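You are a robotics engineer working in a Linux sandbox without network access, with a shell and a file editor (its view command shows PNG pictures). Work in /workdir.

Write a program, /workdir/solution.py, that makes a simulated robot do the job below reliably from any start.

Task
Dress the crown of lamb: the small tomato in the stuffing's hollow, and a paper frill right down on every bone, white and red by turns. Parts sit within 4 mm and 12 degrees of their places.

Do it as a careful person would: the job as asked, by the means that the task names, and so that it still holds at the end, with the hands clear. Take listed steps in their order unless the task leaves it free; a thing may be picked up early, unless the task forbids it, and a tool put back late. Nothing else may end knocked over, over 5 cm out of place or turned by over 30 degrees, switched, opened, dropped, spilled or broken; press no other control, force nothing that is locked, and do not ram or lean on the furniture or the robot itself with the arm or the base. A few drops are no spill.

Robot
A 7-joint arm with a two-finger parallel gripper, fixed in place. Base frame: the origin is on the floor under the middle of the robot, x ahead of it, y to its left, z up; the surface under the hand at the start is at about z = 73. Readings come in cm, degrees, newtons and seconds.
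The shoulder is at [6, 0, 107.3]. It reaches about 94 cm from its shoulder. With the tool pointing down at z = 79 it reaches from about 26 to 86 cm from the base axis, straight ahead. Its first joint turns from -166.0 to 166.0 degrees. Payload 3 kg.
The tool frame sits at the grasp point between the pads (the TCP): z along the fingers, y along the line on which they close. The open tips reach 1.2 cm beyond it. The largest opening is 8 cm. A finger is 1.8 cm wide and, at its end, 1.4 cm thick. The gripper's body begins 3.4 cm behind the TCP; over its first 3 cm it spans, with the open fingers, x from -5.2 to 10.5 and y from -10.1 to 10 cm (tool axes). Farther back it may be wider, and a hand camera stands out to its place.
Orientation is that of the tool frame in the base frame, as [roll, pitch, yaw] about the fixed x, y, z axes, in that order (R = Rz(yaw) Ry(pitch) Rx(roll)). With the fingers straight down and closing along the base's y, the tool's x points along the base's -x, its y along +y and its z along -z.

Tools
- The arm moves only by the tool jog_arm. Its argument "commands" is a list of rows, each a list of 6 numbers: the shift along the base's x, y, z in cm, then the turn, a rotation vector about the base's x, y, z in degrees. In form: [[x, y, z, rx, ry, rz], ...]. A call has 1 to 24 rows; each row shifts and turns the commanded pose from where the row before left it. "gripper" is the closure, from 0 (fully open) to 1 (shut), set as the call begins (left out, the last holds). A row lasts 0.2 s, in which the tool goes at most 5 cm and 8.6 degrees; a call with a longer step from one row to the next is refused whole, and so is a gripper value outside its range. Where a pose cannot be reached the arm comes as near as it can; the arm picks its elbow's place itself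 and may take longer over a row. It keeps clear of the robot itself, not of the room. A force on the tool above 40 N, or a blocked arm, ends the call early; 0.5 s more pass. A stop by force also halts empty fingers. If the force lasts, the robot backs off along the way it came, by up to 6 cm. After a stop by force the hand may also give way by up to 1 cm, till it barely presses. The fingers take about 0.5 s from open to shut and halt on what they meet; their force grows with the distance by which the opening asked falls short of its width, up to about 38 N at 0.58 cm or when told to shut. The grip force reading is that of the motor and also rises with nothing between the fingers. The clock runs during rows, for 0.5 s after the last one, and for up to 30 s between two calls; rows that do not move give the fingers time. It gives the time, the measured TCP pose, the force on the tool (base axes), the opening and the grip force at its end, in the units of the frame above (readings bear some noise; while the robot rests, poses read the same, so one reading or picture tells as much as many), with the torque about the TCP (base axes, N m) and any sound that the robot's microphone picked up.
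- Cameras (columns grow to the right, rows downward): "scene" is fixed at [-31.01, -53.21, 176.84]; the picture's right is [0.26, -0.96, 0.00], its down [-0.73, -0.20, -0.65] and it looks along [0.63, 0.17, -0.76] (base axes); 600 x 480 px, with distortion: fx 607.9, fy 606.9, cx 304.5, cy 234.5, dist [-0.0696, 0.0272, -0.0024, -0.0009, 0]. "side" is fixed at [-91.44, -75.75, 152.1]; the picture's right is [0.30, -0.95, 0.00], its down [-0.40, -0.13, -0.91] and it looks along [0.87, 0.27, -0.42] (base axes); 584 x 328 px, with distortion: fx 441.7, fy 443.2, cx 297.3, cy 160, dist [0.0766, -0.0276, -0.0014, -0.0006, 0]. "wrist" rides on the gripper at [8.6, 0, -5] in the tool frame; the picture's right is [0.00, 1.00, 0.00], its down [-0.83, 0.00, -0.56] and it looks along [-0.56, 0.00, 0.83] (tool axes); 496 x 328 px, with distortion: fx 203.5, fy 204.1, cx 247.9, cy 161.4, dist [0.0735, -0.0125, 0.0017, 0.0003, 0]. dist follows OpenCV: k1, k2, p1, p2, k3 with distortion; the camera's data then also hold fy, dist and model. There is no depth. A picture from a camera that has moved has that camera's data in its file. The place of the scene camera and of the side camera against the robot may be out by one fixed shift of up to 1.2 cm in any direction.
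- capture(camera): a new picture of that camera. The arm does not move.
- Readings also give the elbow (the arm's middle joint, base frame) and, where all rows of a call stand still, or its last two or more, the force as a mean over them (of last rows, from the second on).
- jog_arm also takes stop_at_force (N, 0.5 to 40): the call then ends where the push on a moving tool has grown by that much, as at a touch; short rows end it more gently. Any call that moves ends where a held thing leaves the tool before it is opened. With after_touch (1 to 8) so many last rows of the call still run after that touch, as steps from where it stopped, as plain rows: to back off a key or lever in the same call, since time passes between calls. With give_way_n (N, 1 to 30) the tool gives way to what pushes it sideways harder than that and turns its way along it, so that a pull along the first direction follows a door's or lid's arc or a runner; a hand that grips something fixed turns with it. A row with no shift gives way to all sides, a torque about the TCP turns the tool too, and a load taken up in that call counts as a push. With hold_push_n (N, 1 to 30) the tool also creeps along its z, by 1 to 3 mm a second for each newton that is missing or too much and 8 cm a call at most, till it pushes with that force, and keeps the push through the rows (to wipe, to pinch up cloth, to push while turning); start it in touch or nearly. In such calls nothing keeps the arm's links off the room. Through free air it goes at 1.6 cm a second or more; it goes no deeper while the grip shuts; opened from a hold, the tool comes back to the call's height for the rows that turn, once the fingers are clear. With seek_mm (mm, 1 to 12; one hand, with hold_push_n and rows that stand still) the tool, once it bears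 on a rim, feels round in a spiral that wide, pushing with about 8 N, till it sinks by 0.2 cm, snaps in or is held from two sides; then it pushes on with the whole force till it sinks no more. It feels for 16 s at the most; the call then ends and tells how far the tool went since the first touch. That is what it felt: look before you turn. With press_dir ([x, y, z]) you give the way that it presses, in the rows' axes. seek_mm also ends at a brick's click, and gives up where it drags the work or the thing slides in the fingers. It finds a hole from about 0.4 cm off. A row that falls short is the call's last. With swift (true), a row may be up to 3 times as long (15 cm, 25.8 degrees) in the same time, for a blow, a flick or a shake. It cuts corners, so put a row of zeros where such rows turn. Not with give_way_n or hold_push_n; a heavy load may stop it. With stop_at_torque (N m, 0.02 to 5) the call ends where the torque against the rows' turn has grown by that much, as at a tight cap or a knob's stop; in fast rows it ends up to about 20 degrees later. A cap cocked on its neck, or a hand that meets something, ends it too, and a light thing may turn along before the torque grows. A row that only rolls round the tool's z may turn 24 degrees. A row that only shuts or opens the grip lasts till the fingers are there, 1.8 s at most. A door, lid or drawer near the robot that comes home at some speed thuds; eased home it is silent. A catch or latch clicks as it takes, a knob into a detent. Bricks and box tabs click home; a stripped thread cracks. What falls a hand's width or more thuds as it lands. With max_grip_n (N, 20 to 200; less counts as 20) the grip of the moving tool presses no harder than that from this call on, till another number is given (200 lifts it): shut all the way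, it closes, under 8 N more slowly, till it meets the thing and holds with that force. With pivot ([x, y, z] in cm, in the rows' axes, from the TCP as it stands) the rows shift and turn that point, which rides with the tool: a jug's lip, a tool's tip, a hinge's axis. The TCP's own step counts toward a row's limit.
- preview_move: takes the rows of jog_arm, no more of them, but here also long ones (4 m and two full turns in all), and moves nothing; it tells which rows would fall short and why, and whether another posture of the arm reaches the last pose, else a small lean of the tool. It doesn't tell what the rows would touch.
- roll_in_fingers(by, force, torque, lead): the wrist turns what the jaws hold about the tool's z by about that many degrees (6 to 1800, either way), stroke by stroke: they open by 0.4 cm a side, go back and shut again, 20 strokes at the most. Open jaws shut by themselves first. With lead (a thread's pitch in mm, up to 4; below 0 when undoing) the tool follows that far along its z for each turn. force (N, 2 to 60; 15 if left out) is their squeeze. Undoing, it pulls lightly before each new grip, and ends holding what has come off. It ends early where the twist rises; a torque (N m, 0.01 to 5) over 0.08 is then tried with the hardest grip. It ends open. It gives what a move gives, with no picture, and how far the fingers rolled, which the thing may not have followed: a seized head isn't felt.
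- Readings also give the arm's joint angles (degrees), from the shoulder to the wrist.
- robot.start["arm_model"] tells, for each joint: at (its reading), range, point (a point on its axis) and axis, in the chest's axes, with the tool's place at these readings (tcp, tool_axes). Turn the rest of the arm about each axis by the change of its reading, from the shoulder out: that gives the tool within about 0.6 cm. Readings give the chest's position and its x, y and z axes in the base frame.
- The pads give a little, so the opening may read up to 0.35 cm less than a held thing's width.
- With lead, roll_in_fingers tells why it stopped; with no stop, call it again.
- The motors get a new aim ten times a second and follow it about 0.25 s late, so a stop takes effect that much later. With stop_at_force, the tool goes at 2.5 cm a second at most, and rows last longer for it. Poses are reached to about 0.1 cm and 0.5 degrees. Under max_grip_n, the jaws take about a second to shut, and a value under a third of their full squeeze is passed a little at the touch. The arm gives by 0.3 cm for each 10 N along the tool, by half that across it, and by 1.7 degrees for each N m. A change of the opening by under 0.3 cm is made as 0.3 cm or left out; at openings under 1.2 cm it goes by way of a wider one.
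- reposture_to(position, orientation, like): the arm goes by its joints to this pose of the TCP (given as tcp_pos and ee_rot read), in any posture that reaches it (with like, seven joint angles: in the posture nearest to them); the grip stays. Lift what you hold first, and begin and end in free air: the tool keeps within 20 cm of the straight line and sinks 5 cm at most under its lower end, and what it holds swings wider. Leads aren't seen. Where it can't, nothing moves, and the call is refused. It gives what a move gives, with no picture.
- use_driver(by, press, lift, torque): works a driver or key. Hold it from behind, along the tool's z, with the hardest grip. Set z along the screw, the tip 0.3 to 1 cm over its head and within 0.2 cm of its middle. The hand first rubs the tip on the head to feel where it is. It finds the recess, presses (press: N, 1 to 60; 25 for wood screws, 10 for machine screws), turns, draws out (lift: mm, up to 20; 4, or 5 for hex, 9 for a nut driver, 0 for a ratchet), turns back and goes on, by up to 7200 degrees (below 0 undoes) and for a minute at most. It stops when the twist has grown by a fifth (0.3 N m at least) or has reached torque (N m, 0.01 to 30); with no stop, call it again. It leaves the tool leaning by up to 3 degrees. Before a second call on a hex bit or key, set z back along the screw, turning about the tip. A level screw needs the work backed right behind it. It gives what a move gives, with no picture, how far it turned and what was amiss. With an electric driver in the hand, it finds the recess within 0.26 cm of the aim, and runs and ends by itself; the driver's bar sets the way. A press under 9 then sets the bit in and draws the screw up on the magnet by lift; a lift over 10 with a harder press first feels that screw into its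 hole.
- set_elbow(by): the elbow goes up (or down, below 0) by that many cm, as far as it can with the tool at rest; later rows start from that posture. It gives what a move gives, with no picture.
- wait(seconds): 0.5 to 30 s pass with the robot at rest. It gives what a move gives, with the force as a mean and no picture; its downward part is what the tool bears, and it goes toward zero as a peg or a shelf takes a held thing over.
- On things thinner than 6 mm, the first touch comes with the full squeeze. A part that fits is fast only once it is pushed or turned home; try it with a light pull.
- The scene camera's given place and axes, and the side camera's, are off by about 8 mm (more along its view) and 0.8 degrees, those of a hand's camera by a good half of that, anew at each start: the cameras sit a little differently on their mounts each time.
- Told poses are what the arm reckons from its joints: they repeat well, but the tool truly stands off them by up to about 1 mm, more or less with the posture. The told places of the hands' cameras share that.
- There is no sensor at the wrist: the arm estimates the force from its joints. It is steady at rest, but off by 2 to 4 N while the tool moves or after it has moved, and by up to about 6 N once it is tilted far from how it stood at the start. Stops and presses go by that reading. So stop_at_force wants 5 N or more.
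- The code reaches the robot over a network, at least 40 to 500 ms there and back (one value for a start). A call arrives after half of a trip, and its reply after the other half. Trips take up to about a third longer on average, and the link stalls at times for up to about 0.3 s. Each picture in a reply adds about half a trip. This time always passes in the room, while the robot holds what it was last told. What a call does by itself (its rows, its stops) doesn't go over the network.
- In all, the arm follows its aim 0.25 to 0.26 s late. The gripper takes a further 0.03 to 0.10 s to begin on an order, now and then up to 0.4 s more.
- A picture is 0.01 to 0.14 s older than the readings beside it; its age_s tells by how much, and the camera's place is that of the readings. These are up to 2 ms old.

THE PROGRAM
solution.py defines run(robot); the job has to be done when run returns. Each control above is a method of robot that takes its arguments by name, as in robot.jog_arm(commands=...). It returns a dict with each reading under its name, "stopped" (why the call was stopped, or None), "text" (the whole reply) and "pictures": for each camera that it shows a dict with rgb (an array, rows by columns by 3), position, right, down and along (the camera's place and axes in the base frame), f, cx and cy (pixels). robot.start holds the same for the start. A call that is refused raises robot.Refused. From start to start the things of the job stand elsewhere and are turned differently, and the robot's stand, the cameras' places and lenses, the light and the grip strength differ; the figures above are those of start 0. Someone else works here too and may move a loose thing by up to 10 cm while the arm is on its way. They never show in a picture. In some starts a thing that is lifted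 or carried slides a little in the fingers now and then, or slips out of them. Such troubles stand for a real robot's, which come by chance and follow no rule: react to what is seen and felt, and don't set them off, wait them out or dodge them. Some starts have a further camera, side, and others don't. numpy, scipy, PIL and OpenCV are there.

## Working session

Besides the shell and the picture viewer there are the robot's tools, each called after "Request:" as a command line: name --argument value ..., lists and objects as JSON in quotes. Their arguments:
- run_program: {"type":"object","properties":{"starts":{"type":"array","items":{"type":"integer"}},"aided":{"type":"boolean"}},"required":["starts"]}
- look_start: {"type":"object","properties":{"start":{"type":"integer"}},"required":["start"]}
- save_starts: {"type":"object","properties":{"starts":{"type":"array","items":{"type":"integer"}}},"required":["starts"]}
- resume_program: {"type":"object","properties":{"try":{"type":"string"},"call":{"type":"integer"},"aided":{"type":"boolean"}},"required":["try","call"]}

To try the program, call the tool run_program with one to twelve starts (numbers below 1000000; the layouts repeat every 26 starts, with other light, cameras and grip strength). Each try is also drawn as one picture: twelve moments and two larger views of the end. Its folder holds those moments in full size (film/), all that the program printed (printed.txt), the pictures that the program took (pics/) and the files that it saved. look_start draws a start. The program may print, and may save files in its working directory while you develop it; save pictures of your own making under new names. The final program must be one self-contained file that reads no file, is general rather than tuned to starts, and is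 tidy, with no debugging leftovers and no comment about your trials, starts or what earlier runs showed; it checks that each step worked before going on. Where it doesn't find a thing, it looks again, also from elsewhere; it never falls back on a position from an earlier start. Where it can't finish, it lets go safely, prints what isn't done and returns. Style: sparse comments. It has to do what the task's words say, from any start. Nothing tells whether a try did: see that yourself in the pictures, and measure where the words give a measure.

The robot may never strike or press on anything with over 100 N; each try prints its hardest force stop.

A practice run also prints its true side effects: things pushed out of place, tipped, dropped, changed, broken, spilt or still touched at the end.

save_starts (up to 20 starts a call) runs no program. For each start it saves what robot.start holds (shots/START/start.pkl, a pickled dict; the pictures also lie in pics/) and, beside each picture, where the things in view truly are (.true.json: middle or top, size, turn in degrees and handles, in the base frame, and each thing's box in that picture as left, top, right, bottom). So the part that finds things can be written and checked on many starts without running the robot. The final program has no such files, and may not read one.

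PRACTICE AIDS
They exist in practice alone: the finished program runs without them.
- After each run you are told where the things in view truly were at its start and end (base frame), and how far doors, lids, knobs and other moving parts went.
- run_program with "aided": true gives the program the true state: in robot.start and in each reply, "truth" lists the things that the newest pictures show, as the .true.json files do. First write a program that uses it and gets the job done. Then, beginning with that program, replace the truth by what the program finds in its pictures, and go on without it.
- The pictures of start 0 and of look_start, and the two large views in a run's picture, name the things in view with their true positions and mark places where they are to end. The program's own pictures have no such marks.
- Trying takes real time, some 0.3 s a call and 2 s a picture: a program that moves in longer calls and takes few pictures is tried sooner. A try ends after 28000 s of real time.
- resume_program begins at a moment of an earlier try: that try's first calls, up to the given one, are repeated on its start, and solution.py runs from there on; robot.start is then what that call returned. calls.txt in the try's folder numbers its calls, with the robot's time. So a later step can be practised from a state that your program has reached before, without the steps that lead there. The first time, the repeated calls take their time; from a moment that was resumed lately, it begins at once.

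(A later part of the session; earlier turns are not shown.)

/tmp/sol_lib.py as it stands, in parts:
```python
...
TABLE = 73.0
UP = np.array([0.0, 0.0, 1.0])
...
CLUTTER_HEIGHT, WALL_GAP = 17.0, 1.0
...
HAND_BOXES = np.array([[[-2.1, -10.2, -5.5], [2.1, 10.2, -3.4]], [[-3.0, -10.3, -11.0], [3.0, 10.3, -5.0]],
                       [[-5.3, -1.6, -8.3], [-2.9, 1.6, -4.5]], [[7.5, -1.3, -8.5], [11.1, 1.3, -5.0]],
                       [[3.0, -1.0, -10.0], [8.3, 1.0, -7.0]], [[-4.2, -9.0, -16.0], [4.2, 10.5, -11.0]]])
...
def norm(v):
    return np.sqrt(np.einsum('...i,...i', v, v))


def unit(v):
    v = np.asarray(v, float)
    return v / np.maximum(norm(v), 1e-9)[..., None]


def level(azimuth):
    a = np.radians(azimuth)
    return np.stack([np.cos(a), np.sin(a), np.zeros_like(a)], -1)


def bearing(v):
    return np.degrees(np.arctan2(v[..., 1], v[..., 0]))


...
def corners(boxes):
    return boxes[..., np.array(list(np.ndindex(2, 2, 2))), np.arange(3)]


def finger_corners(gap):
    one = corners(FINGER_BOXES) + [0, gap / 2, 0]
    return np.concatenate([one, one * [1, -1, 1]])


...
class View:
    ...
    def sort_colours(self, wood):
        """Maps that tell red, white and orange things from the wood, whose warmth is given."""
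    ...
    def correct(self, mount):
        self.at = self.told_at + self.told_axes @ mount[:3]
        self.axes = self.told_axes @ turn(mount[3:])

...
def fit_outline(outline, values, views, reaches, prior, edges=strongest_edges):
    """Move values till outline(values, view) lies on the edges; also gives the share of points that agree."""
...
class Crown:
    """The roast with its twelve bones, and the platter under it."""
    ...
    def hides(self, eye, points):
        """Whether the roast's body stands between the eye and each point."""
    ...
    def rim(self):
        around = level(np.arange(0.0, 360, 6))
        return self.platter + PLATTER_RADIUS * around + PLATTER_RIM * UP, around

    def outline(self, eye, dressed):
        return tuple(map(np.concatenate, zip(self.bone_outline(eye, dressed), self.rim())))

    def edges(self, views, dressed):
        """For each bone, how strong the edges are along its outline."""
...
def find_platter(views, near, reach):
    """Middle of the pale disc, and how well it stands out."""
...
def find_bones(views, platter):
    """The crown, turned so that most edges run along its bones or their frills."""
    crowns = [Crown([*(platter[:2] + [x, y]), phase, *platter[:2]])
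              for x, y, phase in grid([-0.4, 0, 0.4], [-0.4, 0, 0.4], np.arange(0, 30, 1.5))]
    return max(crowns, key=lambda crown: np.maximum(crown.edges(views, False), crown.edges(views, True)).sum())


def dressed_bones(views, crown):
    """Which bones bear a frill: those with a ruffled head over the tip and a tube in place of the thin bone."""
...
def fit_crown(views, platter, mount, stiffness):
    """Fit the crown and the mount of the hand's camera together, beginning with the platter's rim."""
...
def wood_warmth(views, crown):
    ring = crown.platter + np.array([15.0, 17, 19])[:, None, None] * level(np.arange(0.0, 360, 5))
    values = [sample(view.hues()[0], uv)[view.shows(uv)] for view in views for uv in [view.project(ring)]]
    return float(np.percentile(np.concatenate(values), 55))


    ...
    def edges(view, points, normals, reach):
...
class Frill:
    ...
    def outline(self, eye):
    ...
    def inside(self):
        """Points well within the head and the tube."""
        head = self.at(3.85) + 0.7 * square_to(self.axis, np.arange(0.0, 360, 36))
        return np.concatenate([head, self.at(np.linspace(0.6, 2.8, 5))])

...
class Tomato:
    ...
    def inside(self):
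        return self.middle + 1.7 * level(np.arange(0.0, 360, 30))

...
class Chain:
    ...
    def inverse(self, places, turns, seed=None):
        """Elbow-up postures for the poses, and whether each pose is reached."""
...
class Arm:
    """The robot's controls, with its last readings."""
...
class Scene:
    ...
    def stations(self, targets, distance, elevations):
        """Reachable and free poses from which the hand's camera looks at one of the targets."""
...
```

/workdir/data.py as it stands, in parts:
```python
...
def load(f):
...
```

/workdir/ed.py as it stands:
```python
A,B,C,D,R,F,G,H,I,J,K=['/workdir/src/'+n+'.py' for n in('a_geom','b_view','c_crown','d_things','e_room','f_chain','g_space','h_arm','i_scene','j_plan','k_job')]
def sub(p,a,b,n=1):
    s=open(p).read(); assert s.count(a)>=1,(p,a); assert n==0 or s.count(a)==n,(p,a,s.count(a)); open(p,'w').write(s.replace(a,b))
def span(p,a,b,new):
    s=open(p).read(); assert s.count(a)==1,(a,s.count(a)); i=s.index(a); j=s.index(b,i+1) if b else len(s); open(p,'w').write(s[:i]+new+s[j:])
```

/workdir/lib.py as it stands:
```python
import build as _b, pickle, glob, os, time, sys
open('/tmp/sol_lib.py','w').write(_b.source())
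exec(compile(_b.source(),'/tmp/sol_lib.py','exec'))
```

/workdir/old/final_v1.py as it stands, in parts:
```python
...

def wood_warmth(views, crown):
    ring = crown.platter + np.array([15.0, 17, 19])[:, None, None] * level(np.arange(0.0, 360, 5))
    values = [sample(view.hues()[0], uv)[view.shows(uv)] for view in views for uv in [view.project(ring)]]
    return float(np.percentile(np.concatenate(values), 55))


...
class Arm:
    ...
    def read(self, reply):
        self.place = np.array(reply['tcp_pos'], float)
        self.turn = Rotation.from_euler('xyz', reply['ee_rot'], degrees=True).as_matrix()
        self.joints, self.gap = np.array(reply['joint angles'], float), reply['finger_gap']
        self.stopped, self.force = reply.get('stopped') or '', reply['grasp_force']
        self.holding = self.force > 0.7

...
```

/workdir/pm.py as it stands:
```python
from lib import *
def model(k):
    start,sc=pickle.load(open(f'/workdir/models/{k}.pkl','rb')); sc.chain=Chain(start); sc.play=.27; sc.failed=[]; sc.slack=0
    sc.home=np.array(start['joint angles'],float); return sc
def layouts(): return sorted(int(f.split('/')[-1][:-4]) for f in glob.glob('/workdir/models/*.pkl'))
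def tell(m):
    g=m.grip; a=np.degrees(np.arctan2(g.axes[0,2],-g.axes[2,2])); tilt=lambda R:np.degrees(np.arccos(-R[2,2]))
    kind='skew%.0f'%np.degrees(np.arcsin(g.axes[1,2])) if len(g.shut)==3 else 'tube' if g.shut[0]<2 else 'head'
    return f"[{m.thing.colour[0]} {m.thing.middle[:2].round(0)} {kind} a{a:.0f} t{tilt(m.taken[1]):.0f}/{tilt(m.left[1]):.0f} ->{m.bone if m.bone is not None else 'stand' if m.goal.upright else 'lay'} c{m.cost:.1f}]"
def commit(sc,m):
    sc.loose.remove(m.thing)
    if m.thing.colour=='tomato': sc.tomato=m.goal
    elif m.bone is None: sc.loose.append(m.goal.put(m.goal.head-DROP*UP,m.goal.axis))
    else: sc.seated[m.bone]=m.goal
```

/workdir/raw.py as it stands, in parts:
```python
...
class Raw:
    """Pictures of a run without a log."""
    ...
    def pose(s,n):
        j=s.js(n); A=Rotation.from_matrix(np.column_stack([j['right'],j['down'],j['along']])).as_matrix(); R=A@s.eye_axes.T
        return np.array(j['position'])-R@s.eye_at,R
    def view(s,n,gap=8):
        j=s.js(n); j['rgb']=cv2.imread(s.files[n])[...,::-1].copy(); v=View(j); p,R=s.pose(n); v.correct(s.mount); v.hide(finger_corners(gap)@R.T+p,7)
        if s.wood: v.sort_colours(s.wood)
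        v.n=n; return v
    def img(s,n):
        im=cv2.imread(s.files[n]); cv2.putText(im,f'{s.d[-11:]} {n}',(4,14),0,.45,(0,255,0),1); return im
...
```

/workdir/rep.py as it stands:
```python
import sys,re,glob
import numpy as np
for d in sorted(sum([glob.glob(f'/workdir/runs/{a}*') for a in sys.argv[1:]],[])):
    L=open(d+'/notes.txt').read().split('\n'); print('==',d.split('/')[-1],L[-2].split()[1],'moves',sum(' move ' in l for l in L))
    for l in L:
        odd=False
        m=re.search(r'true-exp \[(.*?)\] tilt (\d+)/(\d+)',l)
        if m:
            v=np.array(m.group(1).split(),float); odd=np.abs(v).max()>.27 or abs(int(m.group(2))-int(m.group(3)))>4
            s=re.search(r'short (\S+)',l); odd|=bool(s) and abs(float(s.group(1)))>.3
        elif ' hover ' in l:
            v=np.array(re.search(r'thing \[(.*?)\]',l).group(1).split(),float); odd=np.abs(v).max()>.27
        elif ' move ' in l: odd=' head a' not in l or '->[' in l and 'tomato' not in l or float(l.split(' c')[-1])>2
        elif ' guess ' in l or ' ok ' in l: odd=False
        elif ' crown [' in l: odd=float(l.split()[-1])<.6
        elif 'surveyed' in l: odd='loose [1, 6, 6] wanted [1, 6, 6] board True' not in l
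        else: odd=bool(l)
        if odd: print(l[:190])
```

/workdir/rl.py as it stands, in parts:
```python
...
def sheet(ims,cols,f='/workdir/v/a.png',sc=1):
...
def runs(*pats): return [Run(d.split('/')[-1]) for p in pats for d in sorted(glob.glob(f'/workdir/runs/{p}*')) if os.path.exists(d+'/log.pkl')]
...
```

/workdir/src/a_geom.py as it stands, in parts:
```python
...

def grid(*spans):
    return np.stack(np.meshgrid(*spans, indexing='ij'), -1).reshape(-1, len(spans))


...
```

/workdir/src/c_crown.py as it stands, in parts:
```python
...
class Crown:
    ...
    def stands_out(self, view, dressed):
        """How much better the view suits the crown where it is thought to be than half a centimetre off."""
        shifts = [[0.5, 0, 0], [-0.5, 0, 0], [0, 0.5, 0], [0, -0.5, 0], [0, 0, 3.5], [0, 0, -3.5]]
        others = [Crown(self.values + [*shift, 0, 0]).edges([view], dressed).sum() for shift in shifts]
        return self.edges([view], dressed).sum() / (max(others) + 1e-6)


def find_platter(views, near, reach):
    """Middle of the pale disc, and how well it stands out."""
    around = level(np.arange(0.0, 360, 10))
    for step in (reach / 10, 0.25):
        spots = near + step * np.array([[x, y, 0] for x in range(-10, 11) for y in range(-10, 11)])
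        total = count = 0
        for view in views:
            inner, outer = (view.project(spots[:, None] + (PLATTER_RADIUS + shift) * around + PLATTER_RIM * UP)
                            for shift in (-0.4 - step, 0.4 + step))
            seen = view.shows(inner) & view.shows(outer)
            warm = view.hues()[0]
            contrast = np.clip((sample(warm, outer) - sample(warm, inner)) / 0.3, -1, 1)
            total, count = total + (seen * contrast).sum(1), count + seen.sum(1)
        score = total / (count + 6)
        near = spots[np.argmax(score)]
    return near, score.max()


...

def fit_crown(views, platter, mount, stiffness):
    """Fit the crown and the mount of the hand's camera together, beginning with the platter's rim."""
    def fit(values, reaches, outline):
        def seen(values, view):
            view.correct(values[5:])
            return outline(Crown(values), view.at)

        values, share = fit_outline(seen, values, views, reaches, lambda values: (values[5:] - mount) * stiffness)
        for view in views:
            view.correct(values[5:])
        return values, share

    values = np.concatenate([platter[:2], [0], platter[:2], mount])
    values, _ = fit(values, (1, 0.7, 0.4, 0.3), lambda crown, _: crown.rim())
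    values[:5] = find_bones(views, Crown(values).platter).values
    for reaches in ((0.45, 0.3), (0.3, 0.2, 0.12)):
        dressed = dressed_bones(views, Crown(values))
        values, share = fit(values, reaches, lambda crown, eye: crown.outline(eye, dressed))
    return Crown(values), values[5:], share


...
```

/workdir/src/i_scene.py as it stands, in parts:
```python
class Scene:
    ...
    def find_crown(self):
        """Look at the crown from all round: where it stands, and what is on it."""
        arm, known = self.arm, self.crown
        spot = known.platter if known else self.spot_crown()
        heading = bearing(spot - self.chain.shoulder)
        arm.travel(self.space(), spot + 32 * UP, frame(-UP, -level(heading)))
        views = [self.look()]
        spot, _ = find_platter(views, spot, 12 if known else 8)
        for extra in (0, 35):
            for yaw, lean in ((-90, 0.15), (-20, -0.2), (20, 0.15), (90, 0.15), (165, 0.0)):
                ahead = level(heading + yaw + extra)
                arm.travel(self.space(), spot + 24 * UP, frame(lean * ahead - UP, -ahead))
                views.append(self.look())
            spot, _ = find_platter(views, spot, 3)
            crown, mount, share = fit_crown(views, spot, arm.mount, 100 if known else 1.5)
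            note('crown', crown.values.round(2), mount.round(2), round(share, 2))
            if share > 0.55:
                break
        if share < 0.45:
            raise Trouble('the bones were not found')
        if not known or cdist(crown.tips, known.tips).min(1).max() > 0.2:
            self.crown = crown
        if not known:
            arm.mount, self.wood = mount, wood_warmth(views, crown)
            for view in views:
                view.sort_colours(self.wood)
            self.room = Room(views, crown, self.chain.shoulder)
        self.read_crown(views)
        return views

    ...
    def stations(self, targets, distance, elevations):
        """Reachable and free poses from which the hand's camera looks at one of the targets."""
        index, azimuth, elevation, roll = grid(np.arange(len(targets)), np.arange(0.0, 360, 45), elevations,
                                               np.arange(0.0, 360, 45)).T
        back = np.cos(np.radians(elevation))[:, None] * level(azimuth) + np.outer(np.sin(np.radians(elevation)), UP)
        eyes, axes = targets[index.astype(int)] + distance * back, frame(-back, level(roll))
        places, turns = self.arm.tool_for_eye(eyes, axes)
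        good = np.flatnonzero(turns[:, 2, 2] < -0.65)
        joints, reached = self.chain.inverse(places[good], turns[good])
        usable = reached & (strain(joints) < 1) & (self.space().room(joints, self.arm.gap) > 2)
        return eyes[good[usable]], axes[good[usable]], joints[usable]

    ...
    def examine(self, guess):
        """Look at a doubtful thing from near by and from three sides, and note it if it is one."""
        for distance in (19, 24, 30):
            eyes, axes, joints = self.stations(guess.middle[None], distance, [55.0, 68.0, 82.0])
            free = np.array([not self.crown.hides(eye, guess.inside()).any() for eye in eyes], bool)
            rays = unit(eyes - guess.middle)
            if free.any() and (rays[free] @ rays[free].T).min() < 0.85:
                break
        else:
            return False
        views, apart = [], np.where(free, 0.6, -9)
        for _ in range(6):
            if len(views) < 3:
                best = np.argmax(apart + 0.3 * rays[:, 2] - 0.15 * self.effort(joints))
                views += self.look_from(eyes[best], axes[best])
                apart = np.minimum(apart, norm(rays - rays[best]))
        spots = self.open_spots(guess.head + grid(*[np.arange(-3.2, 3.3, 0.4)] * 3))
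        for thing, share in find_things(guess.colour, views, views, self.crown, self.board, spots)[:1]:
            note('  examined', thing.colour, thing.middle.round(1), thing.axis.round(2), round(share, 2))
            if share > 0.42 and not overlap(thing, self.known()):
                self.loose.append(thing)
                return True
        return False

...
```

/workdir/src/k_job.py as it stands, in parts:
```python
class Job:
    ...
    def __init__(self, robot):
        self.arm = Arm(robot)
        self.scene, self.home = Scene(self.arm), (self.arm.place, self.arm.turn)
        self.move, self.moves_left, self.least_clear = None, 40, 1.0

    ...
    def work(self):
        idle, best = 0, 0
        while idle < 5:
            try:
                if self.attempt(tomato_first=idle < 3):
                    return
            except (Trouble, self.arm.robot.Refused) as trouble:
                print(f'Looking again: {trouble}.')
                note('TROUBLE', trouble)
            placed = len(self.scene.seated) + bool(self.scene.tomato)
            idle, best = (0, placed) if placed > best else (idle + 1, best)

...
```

```bash
cd /workdir && cat >> raw.py <<'E'
    def crown_sets(s):
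        """Runs of six pictures that find_crown took."""
        P=[s.pose(n)[0] for n in s.ns]; out=[]
        for i in range(len(P)-5):
            if abs(P[i][2]-105)<.6 and all(abs(p[2]-97)<.6 for p in P[i+1:i+6]): out.append(s.ns[i:i+6])
        return out
    def calibrate(s,ns,known=False):
        V=[s.view(n) for n in ns]; spot,_=find_platter(V,s.pose(ns[1])[0]*[1,1,0]+TABLE*UP,3)
        c,m,share=fit_crown(V,spot,s.mount,100 if known else 1.5)
        if not known:
            s.mount,s.crown,s.wood=m,c,wood_warmth(V,c)
            for v in V: v.sort_colours(s.wood)
        return c,m,share,V
E
python - <<'E'
from raw import *
for name in ('037_start111','038_start111','037_start107','037_start103','038_start103'):
    r=Raw(name); S=r.crown_sets(); print(name,[x[0] for x in S])
    for ns in S[:1]+S[2:4]+S[-1:]:
        r.mount=np.zeros(6); c,m,sh,V=r.calibrate(ns); print('  ',ns[0],c.values.round(2),m.round(2),round(sh,2),round(r.wood,2))
a,b=Raw('037_start111'),Raw('038_start111'); c,d=Raw('037_start103'),Raw('038_start103')
sheet([a.img(a.ns[3]),b.img(b.ns[3]),c.img(c.ns[3]),d.img(d.ns[3])],2)
E
```

```text
037_start111 [2, 226, 247, 464, 647, 817, 1028, 1257, 1508, 1710, 1795, 1881]
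   2 [74.41  7.19 29.6  74.43  7.22] [ 0.64 -0.43 -0.24 -0.47  0.33  0.4 ] 0.78 0.56
   247 [74.39  7.21 -0.33 74.42  7.26] [ 0.6  -0.39 -0.19 -0.29  0.47  0.4 ] 0.78 0.56
   464 [74.4   7.2  -0.24 74.41  7.25] [ 0.6  -0.35 -0.2  -0.2   0.48  0.3 ] 0.77 0.56
   1881 [74.39  7.24 28.44 74.4   7.12] [ 0.53 -0.16 -0.39 -0.2   0.35  0.48] 0.7 0.56
038_start111 [2, 96, 187, 446]
   2 [74.46  7.21 27.24 74.31  6.93] [ 0.46 -0.18 -0.49 -0.24 -0.02  0.99] 0.56 0.54
   187 [74.4   7.2  -0.49 74.41  7.26] [ 0.62 -0.36 -0.21 -0.27  0.41  0.5 ] 0.77 0.56
   446 [74.46  7.23 29.4  74.57  7.06] [ 0.33 -0.17 -0.3  -0.33  0.87 -0.32] 0.61 0.56
   446 [74.46  7.23 29.4  74.57  7.06] [ 0.33 -0.17 -0.3  -0.33  0.87 -0.32] 0.61 0.56
037_start107 [2, 81, 267, 398, 503]
   2 [54.82 43.37 14.7  54.85 43.4 ] [ 0.01 -0.27 -0.59 -0.3   0.13  0.21] 0.76 0.6
   267 [54.82 43.33 14.6  54.85 43.39] [ 0.01 -0.23 -0.63 -0.37  0.13  0.18] 0.72 0.59
   398 [54.84 43.29 14.19 54.86 43.38] [ 0.07 -0.21 -0.68 -0.36 -0.05  0.42] 0.72 0.62
   503 [54.85 43.28 14.57 54.84 43.39] [-0.07 -0.17 -0.7  -0.31  0.29  0.1 ] 0.73 0.63
037_start103 [2, 245, 274, 352, 487, 722]
   2 [ 6.445e+01 -2.830e+00  3.000e-02  6.447e+01 -2.810e+00] [-0.15  0.4  -0.16  0.26  0.37  0.48] 0.79 0.68
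   274 [64.46 -2.84  0.18 64.47 -2.83] [-0.18  0.39 -0.15  0.23  0.47  0.37] 0.78 0.69
   352 [ 6.444e+01 -2.810e+00 -2.000e-02  6.449e+01 -2.820e+00] [-0.16  0.38 -0.14  0.22  0.45  0.3 ] 0.75 0.67
   722 [64.49 -2.82  0.12 64.49 -2.84] [-0.13  0.56 -0.23  0.38  0.35  0.35] 0.74 0.7
038_start103 [2, 94, 357]
   2 [64.45 -2.82  0.09 64.47 -2.81] [-0.16  0.38 -0.16  0.22  0.4   0.45] 0.78 0.68
   357 [ 6.447e+01 -2.830e+00 -4.000e-02  6.446e+01 -2.830e+00] [-0.08  0.58 -0.28  0.37  0.22  0.47] 0.73 0.7
   357 [ 6.447e+01 -2.830e+00 -4.000e-02  6.446e+01 -2.830e+00] [-0.08  0.58 -0.28  0.37  0.22  0.47] 0.73 0.7
```

View /workdir/v/a.png

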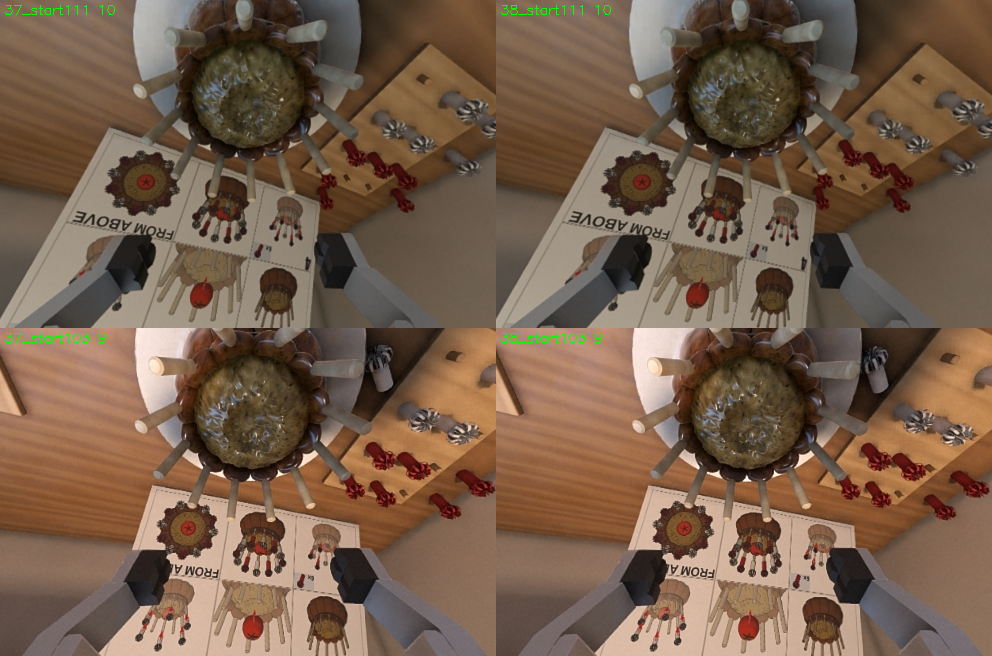

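```bash
cd /workdir && cat > /tmp/t_e.py <<'E'
import sys; sys.path.insert(0,'/workdir')
from raw import *
np.set_printoptions(precision=2,suppress=True)
def trace(views, platter, mount, stiffness):
    def fit(values, reaches, outline):
        def seen(values, view):
            view.correct(values[5:])
            return outline(Crown(values), view.at)
        values, share = fit_outline(seen, values, views, reaches, lambda values: (values[5:] - mount) * stiffness)
        for view in views: view.correct(values[5:])
        print('   ',values,round(share,2))
        return values, share
    values = np.concatenate([platter[:2], [0], platter[:2], mount])
    values, _ = fit(values, (1, 0.7, 0.4, 0.3), lambda crown, _: crown.rim())
    values[:5] = find_bones(views, Crown(values).platter).values; print('    bones',values[:5])
    for reaches in ((0.45, 0.3), (0.3, 0.2, 0.12)):
        dressed = dressed_bones(views, Crown(values)); print('    dressed',dressed*1)
        values, share = fit(values, reaches, lambda crown, eye: crown.outline(eye, dressed))
for name in ('038_start111','037_start111'):
    r=Raw(name); ns=r.crown_sets()[0]; V=[r.view(n) for n in ns]; spot,_=find_platter(V,r.pose(ns[1])[0]*[1,1,0]+TABLE*UP,3); print(name,spot)
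    for d in ([0,0,0],[.12,.1,0]):
        trace([r.view(n) for n in ns],spot+d,np.zeros(6),1.5)
E
python /tmp/t_e.py; head -3 runs/038_start111/notes.txt; python rep.py 038 | cut -c1-160 | grep -v "row 1[0-9]: the force"
```

```text
038_start111 [73.9   6.11 73.  ]
    [73.9   6.11  0.   74.37  6.61  0.38  0.22 -0.23  0.42 -0.27  0.61] 0.43
    bones [74.77  7.01 27.   74.37  6.61]
    dressed [0 0 0 0 0 0 0 0 0 0 0 0]
    [74.62  7.14 27.35 74.37  6.74  0.43  0.02 -0.36  0.05 -0.15  0.76] 0.37
    dressed [0 0 0 0 0 0 0 0 0 0 0 0]
    [74.46  7.21 27.24 74.31  6.93  0.46 -0.18 -0.49 -0.24 -0.02  0.99] 0.56
    [74.02  6.21  0.   74.38  6.61  0.37  0.23 -0.23  0.42 -0.24  0.56] 0.43
    bones [74.78  7.01 27.   74.38  6.61]
    dressed [0 0 0 0 0 0 0 0 0 0 0 0]
    [74.63  7.14 27.37 74.37  6.72  0.38  0.06 -0.37  0.11 -0.06  0.64] 0.37
    dressed [0 0 0 0 0 0 0 0 0 0 0 0]
    [74.47  7.21 27.01 74.31  6.88  0.44 -0.16 -0.49 -0.22 -0.06  1.03] 0.56
037_start111 [74.1   6.31 73.  ]
    [74.1   6.31  0.   74.39  6.71  0.49  0.13 -0.24  0.26 -0.28  0.6 ] 0.42
    bones [74.39  7.11 27.   74.39  6.71]
    dressed [0 0 0 0 0 0 0 0 0 0 0 0]
    [74.42  7.21 27.55 74.33  6.94  0.58 -0.25 -0.51 -0.4  -0.17  1.07] 0.48
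    dressed [0 0 0 0 0 0 0 0 0 0 0 0]
    [74.41  7.19 29.6  74.43  7.22  0.64 -0.43 -0.24 -0.47  0.33  0.4 ] 0.78
    [74.22  6.41  0.   74.46  7.04  0.84 -0.14 -0.24 -0.2  -0.27  0.45] 0.53
    bones [74.46  7.04  0.   74.46  7.04]
    dressed [0 0 0 0 0 0 0 0 0 0 0 0]
    [74.41  7.19 -0.35 74.44  7.24  0.62 -0.44 -0.22 -0.48  0.42  0.38] 0.74
    dressed [0 0 0 0 0 0 0 0 0 0 0 0]
    [74.4   7.2  -0.31 74.44  7.25  0.6  -0.42 -0.22 -0.43  0.47  0.35] 0.78
  15 t23/19 crown [74.41  7.2  29.64 74.43  7.24] [ 0.63 -0.42 -0.22 -0.43  0.39  0.37] 0.78
  15 t23/20  ok tomato share 0 off [0. 0. 0.]
  68 t81/67  ok board score 0.91
== 038_start103 t676/533 moves 14
  74 t110/105   examined white [57.8 10.7 74.1] [-0.58 -0.8   0.12] 0.56
 139 t244/206 left true-exp [ 0.07 -0.3   0.  ] tilt 16/16 gap 3.61 f 0.0
 201 t366/325 move white [57.8 10.7 74.1] ax[-0.58 -0.8   0.12] skew-66 a-58 t6/14 ->[ 40.1 -32.8  74.2] c8.0
 223 t424/355   examined white [ 40.  -33.2  74.1] [-0.99 -0.03  0.12] 0.57
== 038_start107 t551/462 moves 13
== 038_start110 t733/573 moves 15
  76 t106/100   examined red [77.7 19.1 74.1] [0.91 0.39 0.12] 0.72
  81 t116/106 hover thing [ 8.55  0.48 -0.14] seen [ 8.55  0.48 -0.14] share 0.0 fill -1.0
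  81 t117/106 TROUBLE a thing is no longer where it was
 160 t227/190   examined red [77.7 19.1 74.1] [0.92 0.36 0.12] 0.62
   call 166 jog_arm stopped in row 1: the held thing left the tool;  at [41.87, -21.79, 75.6] []
 348 t566/453 arrived true-exp [-0.28 -0.07  0.12] tilt 16/16 gap 2.38 f 8.0
   call 350 jog_arm stopped in row 8: the force on the tool changed  at [64.6, -11.78, 88.95] []
   call 351 jog_arm stopped in row 3: the force on the tool changed  at [64.58, -11.67, 88.69] []
 391 t636/509 move red [77.7 19.1 74.1] ax[0.92 0.36 0.12] tube a-90 t7/7 ->[ 35.8 -36.3  74.2] c5.6
 414 t683/539   examined red [ 35.9 -36.5  74.1] [0.51 0.85 0.12] 0.77
== 038_start111 t771/593 moves 14
  77 t113/107   examined red [81.4 45.4 75.4] [0. 0. 1.] 0.73
   call 92 jog_arm stopped in row 6: the held thing left the tool;  at [73.46, -13.51, 80.3] []
  83 t142/123 TROUBLE a thing slipped out of the fingers
 169 t252/206   examined red [81.3 45.4 75.4] [0. 0. 1.] 0.69
```

```bash
cd /workdir && python - <<'E'
from raw import *
for name,c in (('037_start111',[74.4,7.2]),('037_start107',[54.82,43.37])):
    r=Raw(name); o=[]; S=[x[0] for x in r.crown_sets()]
    for n in r.ns:
        p,R=r.pose(n); d=p[:2]-c
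        if n in S: o.append('\n[%d]'%n)
        if 8.5<norm(d)<10.3 and 91.5<p[2]<93: o.append(f"{n}:{(bearing(d)+15)%30-15:.1f}/{norm(d):.2f}")
    print(name,' '.join(o))
E
```

```text
037_start111 
[2] 
[226] 
[247] 455:-1.7/9.87 
[464] 637:-2.8/9.66 
[647] 
[817] 995:-1.1/9.79 1015:-1.8/9.91 
[1028] 1207:-2.1/9.87 1226:-2.4/9.67 1245:-2.5/9.79 
[1257] 1439:-2.4/9.77 1458:-1.4/9.66 1479:-0.9/9.70 1496:-2.3/9.64 
[1508] 1618:-2.0/9.85 1639:-2.1/9.65 1659:-0.7/9.79 1679:0.9/9.61 1697:0.0/10.03 
[1710] 1788:-2.6/9.80 
[1795] 1873:-1.3/9.81 
[1881]
037_start107 
[2] 
[81] 110:-14.7/9.69 126:14.9/9.56 143:14.0/9.87 164:13.8/9.74 182:-14.7/9.77 202:13.9/9.72 223:13.7/9.81 240:-14.8/9.67 258:14.9/9.87 
[267] 348:14.7/9.57 368:14.8/9.84 387:-14.4/9.77 
[398] 477:-14.5/9.84 496:14.3/9.66 
[503]
```

```bash
cd /workdir && python - <<'E'
from ed import *
span(C,"    values = np.concatenate([platter[:2], [0], platter[:2], mount])","def wood_warmth",'''    best, most = np.concatenate([platter[:2], [0], platter[:2], mount]), 0
    for _ in range(4):
        values, _ = fit(best, (1, 0.7, 0.5, 0.4, 0.3), lambda crown, _: crown.rim())
        values[:5] = find_bones(views, Crown(values).platter).values
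        for reaches in ((0.45, 0.45, 0.3), (0.3, 0.2, 0.12)):
            dressed = dressed_bones(views, Crown(values))
            values, share = fit(values, reaches, lambda crown, eye: crown.outline(eye, dressed))
        gain = share - most
        if gain > 0:
            best, most = values, share
        if gain < 0.02:
            break
    for view in views:
        view.correct(best[5:])
    return Crown(best), best[5:], most


''')
E
cat > t_fit.py <<'E'
from raw import *
import lib,multiprocessing as mp
src=open('/workdir/old/final_v1.py').read(); OLD={}; exec(src,OLD)
def one(name):
    try: r=Raw(name); ns=r.crown_sets()[0]
    except Exception as e: return None
    rng=np.random.default_rng(len(name)+int(name.split('start')[1])); out=[]
    V=[r.view(n) for n in ns]; spot,_=find_platter(V,r.pose(ns[1])[0]*[1,1,0]+TABLE*UP,3); c0,m0,s0=fit_crown(V,spot,np.zeros(6),1.5)
    line=f'{name} {s0:.2f}'; res=[]
    for k in range(2):
        m=m0+rng.normal(0,1,6)*[.45,.45,.45,.5,.5,.5]
        for f in (OLD['fit_crown'],fit_crown):
            for v in V: v.correct(m)
            spot,_=find_platter(V,r.pose(ns[1])[0]*[1,1,0]+TABLE*UP,3); t0=time.time()
            c,mm,s=f(V,spot,m,1.5); e=cdist(c.tips,c0.tips).min(1).max(); res.append((e,s,time.time()-t0,norm(mm-m0)))
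    return line,s0,res
if __name__=='__main__':
    names=sorted(d.split('/')[-1] for p in sys.argv[1:] for d in glob.glob(f'/workdir/runs/{p}*'))
    cv2.setNumThreads(1); A=[];S=[]
    with mp.Pool(2) as pool:
        for o in pool.imap(one,names):
            if not o: continue
            line,s0,res=o; A.append(res); S.append(s0)
            if s0<.7 or max(r[0] for r in res)>.1: print(line,' '.join(f"{'old new'.split()[i%2]} e{r[0]:.2f} s{r[1]:.2f}" for i,r in enumerate(res)),flush=True)
    A=np.array(A); print(len(A),np.percentile(S,[0,10,50,100]).round(2))
    for i,n in enumerate(('old','new')): B=A[:,i::2].reshape(-1,4); print(n,'bad',(B[:,0]>.1).sum(),'of',len(B),'time',B[:,2].mean().round(1),'mount',np.percentile(B[:,3],[50,95]).round(2))
E
OMP_NUM_THREADS=1 timeout 570 python t_fit.py 037 038 036
```

```text
036_start16 0.80 old e0.88 s0.50 new e0.01 s0.80 old e0.01 s0.80 new e0.02 s0.80
037_start101 0.78 old e1.52 s0.45 new e1.47 s0.45 old e0.01 s0.78 new e0.01 s0.78
20 [0.74 0.75 0.78 0.8 ]
old bad 2 of 40 time 1.0 mount [0.04 0.2 ]
new bad 1 of 40 time 2.1 mount [0.04 0.12]
```

```bash
cd /workdir && cat > /tmp/t_f.py <<'E'
import sys; sys.path.insert(0,'/workdir')
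from raw import *
np.set_printoptions(precision=2,suppress=True)
name='037_start101'; r=Raw(name); ns=r.crown_sets()[0]; rng=np.random.default_rng(len(name)+101)
V=[r.view(n) for n in ns]; spot,_=find_platter(V,r.pose(ns[1])[0]*[1,1,0]+TABLE*UP,3); c0,m0,s0=fit_crown(V,spot,np.zeros(6),1.5); print(c0.values,m0)
m=m0+rng.normal(0,1,6)*[.45,.45,.45,.5,.5,.5]; print(m)
for v in V: v.correct(m)
spot,_=find_platter(V,r.pose(ns[1])[0]*[1,1,0]+TABLE*UP,3); print(spot)
c,mm,s=fit_crown(V,spot,m,1.5); print(c.values,mm,s)
for d in np.concatenate([np.eye(6)[:3],-np.eye(6)[:3]])*.7:
    for v in V: v.correct(m+d)
    spot,_=find_platter(V,r.pose(ns[1])[0]*[1,1,0]+TABLE*UP,3); c,mm,s=fit_crown(V,spot,m+d,1.5); print(d[:3],c.values,mm,round(s,2))
E
python /tmp/t_f.py; python - <<'E'
import glob,re,numpy as np
M=[]
for f in sorted(glob.glob('/workdir/runs/0[1-3]*/notes.txt')):
    l=open(f).readline(); m=re.search(r'crown \[.*?\] \[(.*?)\] (\S+)',l)
    if m: M.append([*map(float,m.group(1).split()),float(m.group(2))])
M=np.array(M); print(len(M),M.std(0).round(2),abs(M).max(0),np.percentile(M[:,6],[0,5,50]))
E
```

```text
[64.42 -2.88  0.16 64.42 -2.87] [-0.01 -0.11 -0.4  -0.05 -0.06 -0.05]
[ 0.71  0.13 -0.43 -1.17  0.43  1.18]
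[65.82 -1.56 73.  ]
[65.33 -1.81  0.56 65.86 -2.25] [ 1.65 -0.52 -0.07 -2.4  -0.95 -0.81] 0.45281872
[0.7 0.  0. ] [65.33 -1.2   1.17 66.19 -1.51] [ 1.82 -1.09 -0.03 -3.43  0.06 -1.11] 0.45
[0.  0.7 0. ] [65.4  -1.81  1.4  66.   -2.29] [ 1.51 -0.55 -0.05 -2.65 -0.55 -1.52] 0.45
[0.  0.  0.7] [65.38 -1.78  1.68 66.01 -2.11] [ 1.39 -0.56 -0.03 -2.58 -0.1  -1.62] 0.47
[-0.7 -0.  -0. ] [64.42 -2.88  0.08 64.42 -2.87] [-0.   -0.11 -0.41 -0.07 -0.1   0.02] 0.78
[-0.  -0.7 -0. ] [64.42 -2.88  0.06 64.42 -2.88] [ 0.01 -0.11 -0.41 -0.06 -0.12  0.03] 0.78
[-0.  -0.  -0.7] [65.24 -1.42  1.3  66.03 -1.79] [ 1.68 -1.07 -0.15 -3.38 -0.14 -1.2 ] 0.46
52 [0.23 0.29 0.55 0.38 0.27 0.24 0.05] [0.63 0.72 1.53 1.41 0.78 0.6  0.8 ] [0.46   0.7355 0.77  ]
```

```bash
cd /workdir && python - <<'E'
import glob,json,collections,numpy as np
D=collections.defaultdict(list)
for s in range(26):
    T={}
    for f in glob.glob(f'/workdir/shots/{s}/**/*.true.json',recursive=True):
        j=json.load(open(f)); j=j if isinstance(j,list) else j.get('things',j)
        for t in j: T[(t['name'],tuple(t['centre']))]=t
    c=[t for t in T.values() if t['name']=='lamb crown roast']
    if not c: continue
    c=c[0]; a=np.radians(c.get('yaw',c.get('turn',0))); Rm=np.array([[np.cos(a),-np.sin(a)],[np.sin(a),np.cos(a)]])
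    for t in T.values():
        if t['name'] not in('paper frill',): D[t['name']].append([*((np.array(t['centre'])-c['centre'])[:2]@Rm),t['centre'][2],*t['size']])
print(c.keys())
for k,v in D.items(): v=np.array(v); print(k,len(v),v.min(0).round(1),v.max(0).round(1))
E
python - <<'E'
import sys; sys.path.insert(0,'/workdir')
from raw import *
r=Raw('037_start103'); sheet([r.img(n) for n in (97,147,151,172,176,192)],3,sc=.9)
E
```

```text
dict_keys(['name', 'centre', 'size', 'yaw', 'tilt', 'foot_top_z', 'box'])
small tomato 14 [  6.8 -21.   74.8   4.6   4.6   3.6] [20.2  3.  74.8  4.6  4.6  3.6]
lamb crown roast 14 [ 0.   0.  80.5 17.5 17.5 13.8] [ 0.   0.  80.5 17.5 17.5 13.8]
frill board 7 [-28.4  -3.7  74.3  16.5  23.    2.6] [-24.4   0.5  74.3  16.5  23.    2.6]
serving platter 10 [ 0.  0. 74. 26. 26.  2.] [ 0.  0. 74. 26. 26.  2.]
drip cup 2 [ 28.1 -10.8  74.8   5.2   5.2   1.7] [ 28.1 -10.8  74.8   5.2   5.2   1.7]
```

View /workdir/v/a.png

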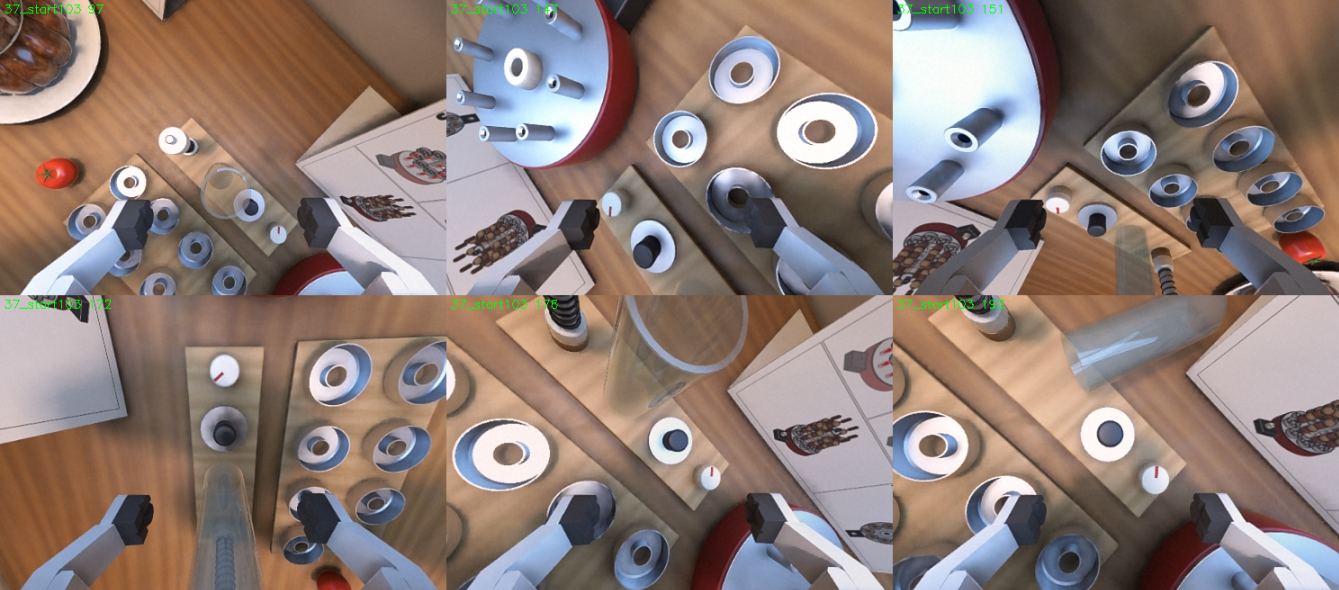

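```bash
cd /workdir && cat > /tmp/t_g.py <<'E'
import sys; sys.path.insert(0,'/workdir')
from rl import *
rng=np.random.default_rng(0); A=[]
for R in runs('027','036','038'):
    seated=set(); crown=R.crown; prev=None
    for e in R.notes:
        if 'scene' in e: seated=set(e['scene']['seated']); crown=Crown(e['scene']['crown'])
        if e['tag']=='left': seated.add(e['move']['bone'])
        if e['tag']=='arrived':
            v=R.view(e['pic']); d=[b in seated for b in range(12)]
            def ratio(c,sh): return c.edges([v],d).sum()/np.array([Crown(c.values+[*s,0,0]).edges([v],d).sum() for s in sh])
            near=[[0.5, 0, 0], [-0.5, 0, 0], [0, 0.5, 0], [0, -0.5, 0], [0, 0, 3.5], [0, 0, -3.5]]
            far=[[*(.8*level(a)[:2]),0] for a in range(0,360,45)]+[[0,0,6],[0,0,-6]]
            mv=Crown(crown.values+[*(level(rng.uniform(0,360))[:2]*rng.uniform(1,10)),0,0,0])
            A.append([f(ratio(c,sh)) for c in (crown,mv) for sh,f in ((near,np.min),(near,np.median),(far,np.min),(far,np.median))])
A=np.array(A); print(len(A)); print(np.percentile(A[:,:4],[0,1,5,50],axis=0).round(2)); print(np.percentile(A[:,4:],[50,75,90,99],axis=0).round(2))
E
python /tmp/t_g.py
```

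```text
213
[[nan nan nan nan]
 [nan nan nan nan]
 [nan nan nan nan]
 [nan nan nan nan]]
[[nan nan nan nan]
 [nan nan nan nan]
 [nan nan nan nan]
 [nan nan nan nan]]/tmp/t_g.py:11: RuntimeWarning: invalid value encountered in divide
  def ratio(c,sh): return c.edges([v],d).sum()/np.array([Crown(c.values+[*s,0,0]).edges([v],d).sum() for s in sh])
/tmp/t_g.py:11: RuntimeWarning: divide by zero encountered in divide
  def ratio(c,sh): return c.edges([v],d).sum()/np.array([Crown(c.values+[*s,0,0]).edges([v],d).sum() for s in sh])
```

```bash
cd /workdir && sed -i 's/np.percentile/np.nanpercentile/g' /tmp/t_g.py && python /tmp/t_g.py 2>/dev/null; grep -h "ok stands" runs/0{27,32,35,36,38}*/notes.txt | awk '{print $NF}' | sort -n | head -12 | tr '\n' ' '
```

```text
213
[[1.01 1.13 0.91 1.13]
 [1.03 1.2  0.97 1.23]
 [1.09 1.32 1.12 1.37]
 [1.33 1.59 1.35 1.69]]
[[0.89 1.   0.86 1.01]
 [0.96 1.07 0.94 1.07]
 [1.01 1.14 0.98 1.15]
 [1.13 1.24 1.08 1.34]]
1.01 1.02 1.03 1.03 1.04 1.05 1.05 1.06 1.06 1.06 1.07 1.07 
```

```bash
cd /workdir && python - <<'E'
from ed import *
span(C,"def fit_crown(","def wood_warmth",'''def fit_crown(views, near, mount, stiffness):
    """Fit the crown and the mount of the hand's camera together, from several beginnings if need be."""
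    def remount(values):
        for view in views:
            view.correct(values)

    def fit(values, reaches, outline):
        def seen(values, view):
            view.correct(values[5:])
            return outline(Crown(values), view.at)

        values, share = fit_outline(seen, values, views, reaches, lambda values: (values[5:] - mount) * stiffness)
        remount(values[5:])
        return values, share

    fits = []
    for shift in ([0, 0], [0.7, 0], [-0.7, 0], [0, 0.7], [0, -0.7]):
        guess = mount + np.pad(shift, (0, 4))
        remount(guess)
        platter = find_platter(views, near, 3)[:2]
        values = np.concatenate([platter, [0], platter, guess])
        for _ in range(2):
            values, _ = fit(values, (1, 0.7, 0.5, 0.4, 0.3), lambda crown, _: crown.rim())
            values[:5] = find_bones(views, Crown(values).platter).values
            for reaches in ((0.45, 0.45, 0.3), (0.3, 0.2, 0.12)):
                dressed = dressed_bones(views, Crown(values))
                values, share = fit(values, reaches, lambda crown, eye: crown.outline(eye, dressed))
            fits.append((values, share))
        values, share = max(fits, key=lambda pair: pair[1])
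        if share > 0.69:
            break
    remount(values[5:])
    return Crown(values), values[5:], share


''')
sub(C,'"""Middle of the pale disc, and how well it stands out."""','"""Middle of the pale disc."""')
sub(C,"""        score = total / (count + 6)
        near = spots[np.argmax(score)]
    return near, score.max()
""","""        near = spots[np.argmax(total / (count + 6))]
    return near
""")
sub(C,"/ (max(others) + 1e-6)","/ (np.median(others) + 1e-6)")
sub(K,"None, 40, 1.0","None, 40, 1.1")
sub(I,"spot, _ = find_platter(views, spot, 12 if known else 8)","spot = find_platter(views, spot, 12 if known else 8)")
sub(I,"""            spot, _ = find_platter(views, spot, 3)
""","")
sub(I,"""            if share > 0.55:
                break
""","""            if share > (0.55 if known else 0.65):
                break
""")
sub(I,'"""Reachable and free poses from which the hand\'s camera looks at one of the targets."""','"""Poses from which the hand\'s camera looks at a target; they are high, since glass may go unseen."""')
sub(I,"""        good = np.flatnonzero(turns[:, 2, 2] < -0.65)
""","""        lowest = (places[:, 2:] + turns[:, 2] @ hand_corners(8).T).min(1)
        good = np.flatnonzero((turns[:, 2, 2] < -0.65) & (lowest > TABLE + CLUTTER_HEIGHT))
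""")
sub(A,"""def grid(*spans):""","""def hand_corners(gap):
    return np.concatenate([finger_corners(gap), corners(HAND_BOXES)]).reshape(-1, 3)


def grid(*spans):""")
sub(I,"for distance in (19, 24, 30):","for distance in (21, 24, 27, 31):")
sub('/workdir/raw.py',"spot,_=find_platter(V,s.pose(ns[1])[0]*[1,1,0]+TABLE*UP,3)","spot=s.pose(ns[1])[0]*[1,1,0]+TABLE*UP")
E
grep -n "find_platter" *.py | grep -v "^solution" | cut -c1-100; cat > /tmp/t_h.py <<'E'
import sys; sys.path.insert(0,'/workdir')
from pm import *
st=pickle.load(open('/workdir/shots/5/start.pkl','rb'))
class RB: start=st
for s in (5,7,22,25):
    sc=model(s); sc.arm=Arm(RB); sc.arm.chain=sc.chain
    for f in sc.loose[1::4]:
        o=[]
        for d in (21,24,27,31):
            eyes,axes,j=sc.stations(f.middle[None],d,[55.,68.,82.]); r=unit(eyes-f.middle); fr=np.array([not sc.crown.hides(e,f.inside()).any() for e in eyes],bool)
            o.append(f"{d}:{fr.sum()}/{(r[fr]@r[fr].T).min() if fr.any() else 1:.2f} el{np.unique(np.degrees(np.arcsin(r[fr,2])).round())}")
        print(s,f.middle.round(),*o)
E
python /tmp/t_h.py
```

```text
data.py:47:        spot,_=find_platter(V[:6],V[1].tool[0]*[1,1,0]+TABLE*UP,3); cr,m,sh=calibrate(V[:
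t_crown.py:6:    P,ps=find_platter(V[:1],C,8); P2,ps2=find_platter(V[:5],P,3)
t_fit.py:8:    V=[r.view(n) for n in ns]; spot,_=find_platter(V,r.pose(ns[1])[0]*[1,1,0]+TABLE*UP,3)
t_fit.py:14:            spot,_=find_platter(V,r.pose(ns[1])[0]*[1,1,0]+TABLE*UP,3); t0=time.time()Traceback (most recent call last):
  File "/tmp/t_h.py", line 10, in <module>
    eyes,axes,j=sc.stations(f.middle[None],d,[55.,68.,82.]); r=unit(eyes-f.middle); fr=np.array([not sc.crown.hides(e,f.inside()).any() for e in eyes],bool)
                ~~~~~~~~~~~^^^^^^^^^^^^^^^^^^^^^^^^^^^^^^^^
  File "/tmp/sol_lib.py", line 1301, in stations
    usable = reached & (strain(joints) < 1) & (self.space().room(joints, self.arm.gap) > 2)
                                               ~~~~~~~~~~~~~~~~~^^^^^^^^^^^^^^^^^^^^^^
  File "/tmp/sol_lib.py", line 998, in room
    return np.minimum(np.minimum(*self.hand_room(places, turns, gap, held)), self.arm_room(joints))
                                  ~~~~~~~~~~~~~~^^^^^^^^^^^^^^^^^^^^^^^^^^
  File "/tmp/sol_lib.py", line 979, in hand_room
    outside = np.maximum(np.maximum(places.min(0) - self.centres, self.centres - places.max(0)), 0)
                                    ~~~~~~~~~~^^^
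    return umr_minimum(a, axis, None, out, keepdims, initial, where)
ValueError: zero-size array to reduction operation minimum which has no identity
```

```bash
cd /workdir && python - <<'E'
from ed import *
sub(I,"""        joints, reached = self.chain.inverse(places[good], turns[good])
        usable =""","""        if not len(good):
            return eyes[good], axes[good], np.zeros((0, 7))
        joints, reached = self.chain.inverse(places[good], turns[good])
        usable =""")
sub(I,"for distance in (21, 24, 27, 31):","for distance in (24, 26, 28, 32):")
sub(K,"except (Trouble, self.arm.robot.Refused) as trouble:","except (Trouble, ValueError, self.arm.robot.Refused) as trouble:",2)
E
sed -i 's/(21,24,27,31)/(24,26,28,32)/' /tmp/t_h.py; python /tmp/t_h.py
sed -i 's/spot,_=find_platter(V,r.pose(ns\[1\])\[0\]\*\[1,1,0\]+TABLE\*UP,3)/spot=find_platter(V,r.pose(ns[1])[0]*[1,1,0]+TABLE*UP,3)/' t_fit.py; OMP_NUM_THREADS=1 timeout 500 python t_fit.py 037 038 036 035 032 027
```

```text
5 [30. 59. 76.] 24:13/0.72 el[68. 82.] 26:57/0.34 el[55. 68. 82.] 28:69/0.34 el[55. 68. 82.] 32:72/0.34 el[55. 68. 82.]
5 [22. 59. 76.] 24:10/0.72 el[68. 82.] 26:46/0.34 el[55. 68. 82.] 28:59/0.34 el[55. 68. 82.] 32:61/0.34 el[55. 68. 82.]
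5 [44. 65. 76.] 24:11/0.72 el[68. 82.] 26:44/0.34 el[55. 68. 82.] 28:57/0.34 el[55. 68. 82.] 32:61/0.34 el[55. 68. 82.]
7 [53. 20. 75.] 24:0/1.00 el[] 26:40/0.34 el[55. 68. 82.] 28:81/0.34 el[55. 68. 82.] 32:98/0.34 el[55. 68. 82.]
7 [71. 26. 76.] 24:12/0.72 el[68. 82.] 26:54/0.34 el[55. 68. 82.] 28:68/0.34 el[55. 68. 82.] 32:67/0.34 el[55. 68. 82.]
7 [81. 45. 75.] 24:0/1.00 el[] 26:1/1.00 el[82.] 28:3/0.98 el[82.] 32:8/0.76 el[55. 68. 82.]
22 [34. 64. 76.] 24:11/0.72 el[68. 82.] 26:44/0.34 el[55. 68. 82.] 28:55/0.34 el[55. 68. 82.] 32:56/0.34 el[55. 68. 82.]
22 [40. 60. 76.] 24:13/0.72 el[68. 82.] 26:60/0.34 el[55. 68. 82.] 28:73/0.34 el[55. 68. 82.] 32:76/0.34 el[55. 68. 82.]
22 [47. 70. 76.] 24:6/0.76 el[68. 82.] 26:29/0.44 el[55. 68. 82.] 28:41/0.34 el[55. 68. 82.] 32:41/0.34 el[55. 68. 82.]
25 [44. 21. 75.] 24:0/1.00 el[] 26:31/0.34 el[55. 68. 82.] 28:52/0.34 el[55. 68. 82.] 32:59/0.34 el[55. 68. 82.]
25 [61. 16. 76.] 24:14/0.72 el[68. 82.] 26:72/0.34 el[55. 68. 82.] 28:90/0.34 el[55. 68. 82.] 32:91/0.34 el[55. 68. 82.]
25 [72. 16. 76.] 24:14/0.72 el[68. 82.] 26:57/0.34 el[55. 68. 82.] 28:69/0.34 el[55. 68. 82.] 32:70/0.34 el[55. 68. 82.]
027_start24 0.79 old e0.01 s0.79 new e0.01 s0.79 old e0.35 s0.59 new e0.02 s0.79
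027_start38 0.73 old e1.22 s0.46 new e0.00 s0.72 old e0.00 s0.73 new e0.00 s0.73
032_start26 0.75 old e0.01 s0.75 new e0.01 s0.75 old e1.57 s0.45 new e0.02 s0.75
035_start20 0.77 old e0.00 s0.76 new e0.00 s0.77 old e0.61 s0.51 new e0.01 s0.76
036_start16 0.80 old e0.88 s0.50 new e0.01 s0.80 old e0.01 s0.80 new e0.02 s0.80
037_start101 0.78 old e1.52 s0.45 new e0.01 s0.77 old e0.01 s0.78 new e0.01 s0.78
38 [0.71 0.75 0.77 0.8 ]
old bad 6 of 76 time 1.0 mount [0.04 1.35]
new bad 0 of 76 time 2.2 mount [0.04 0.12]
```

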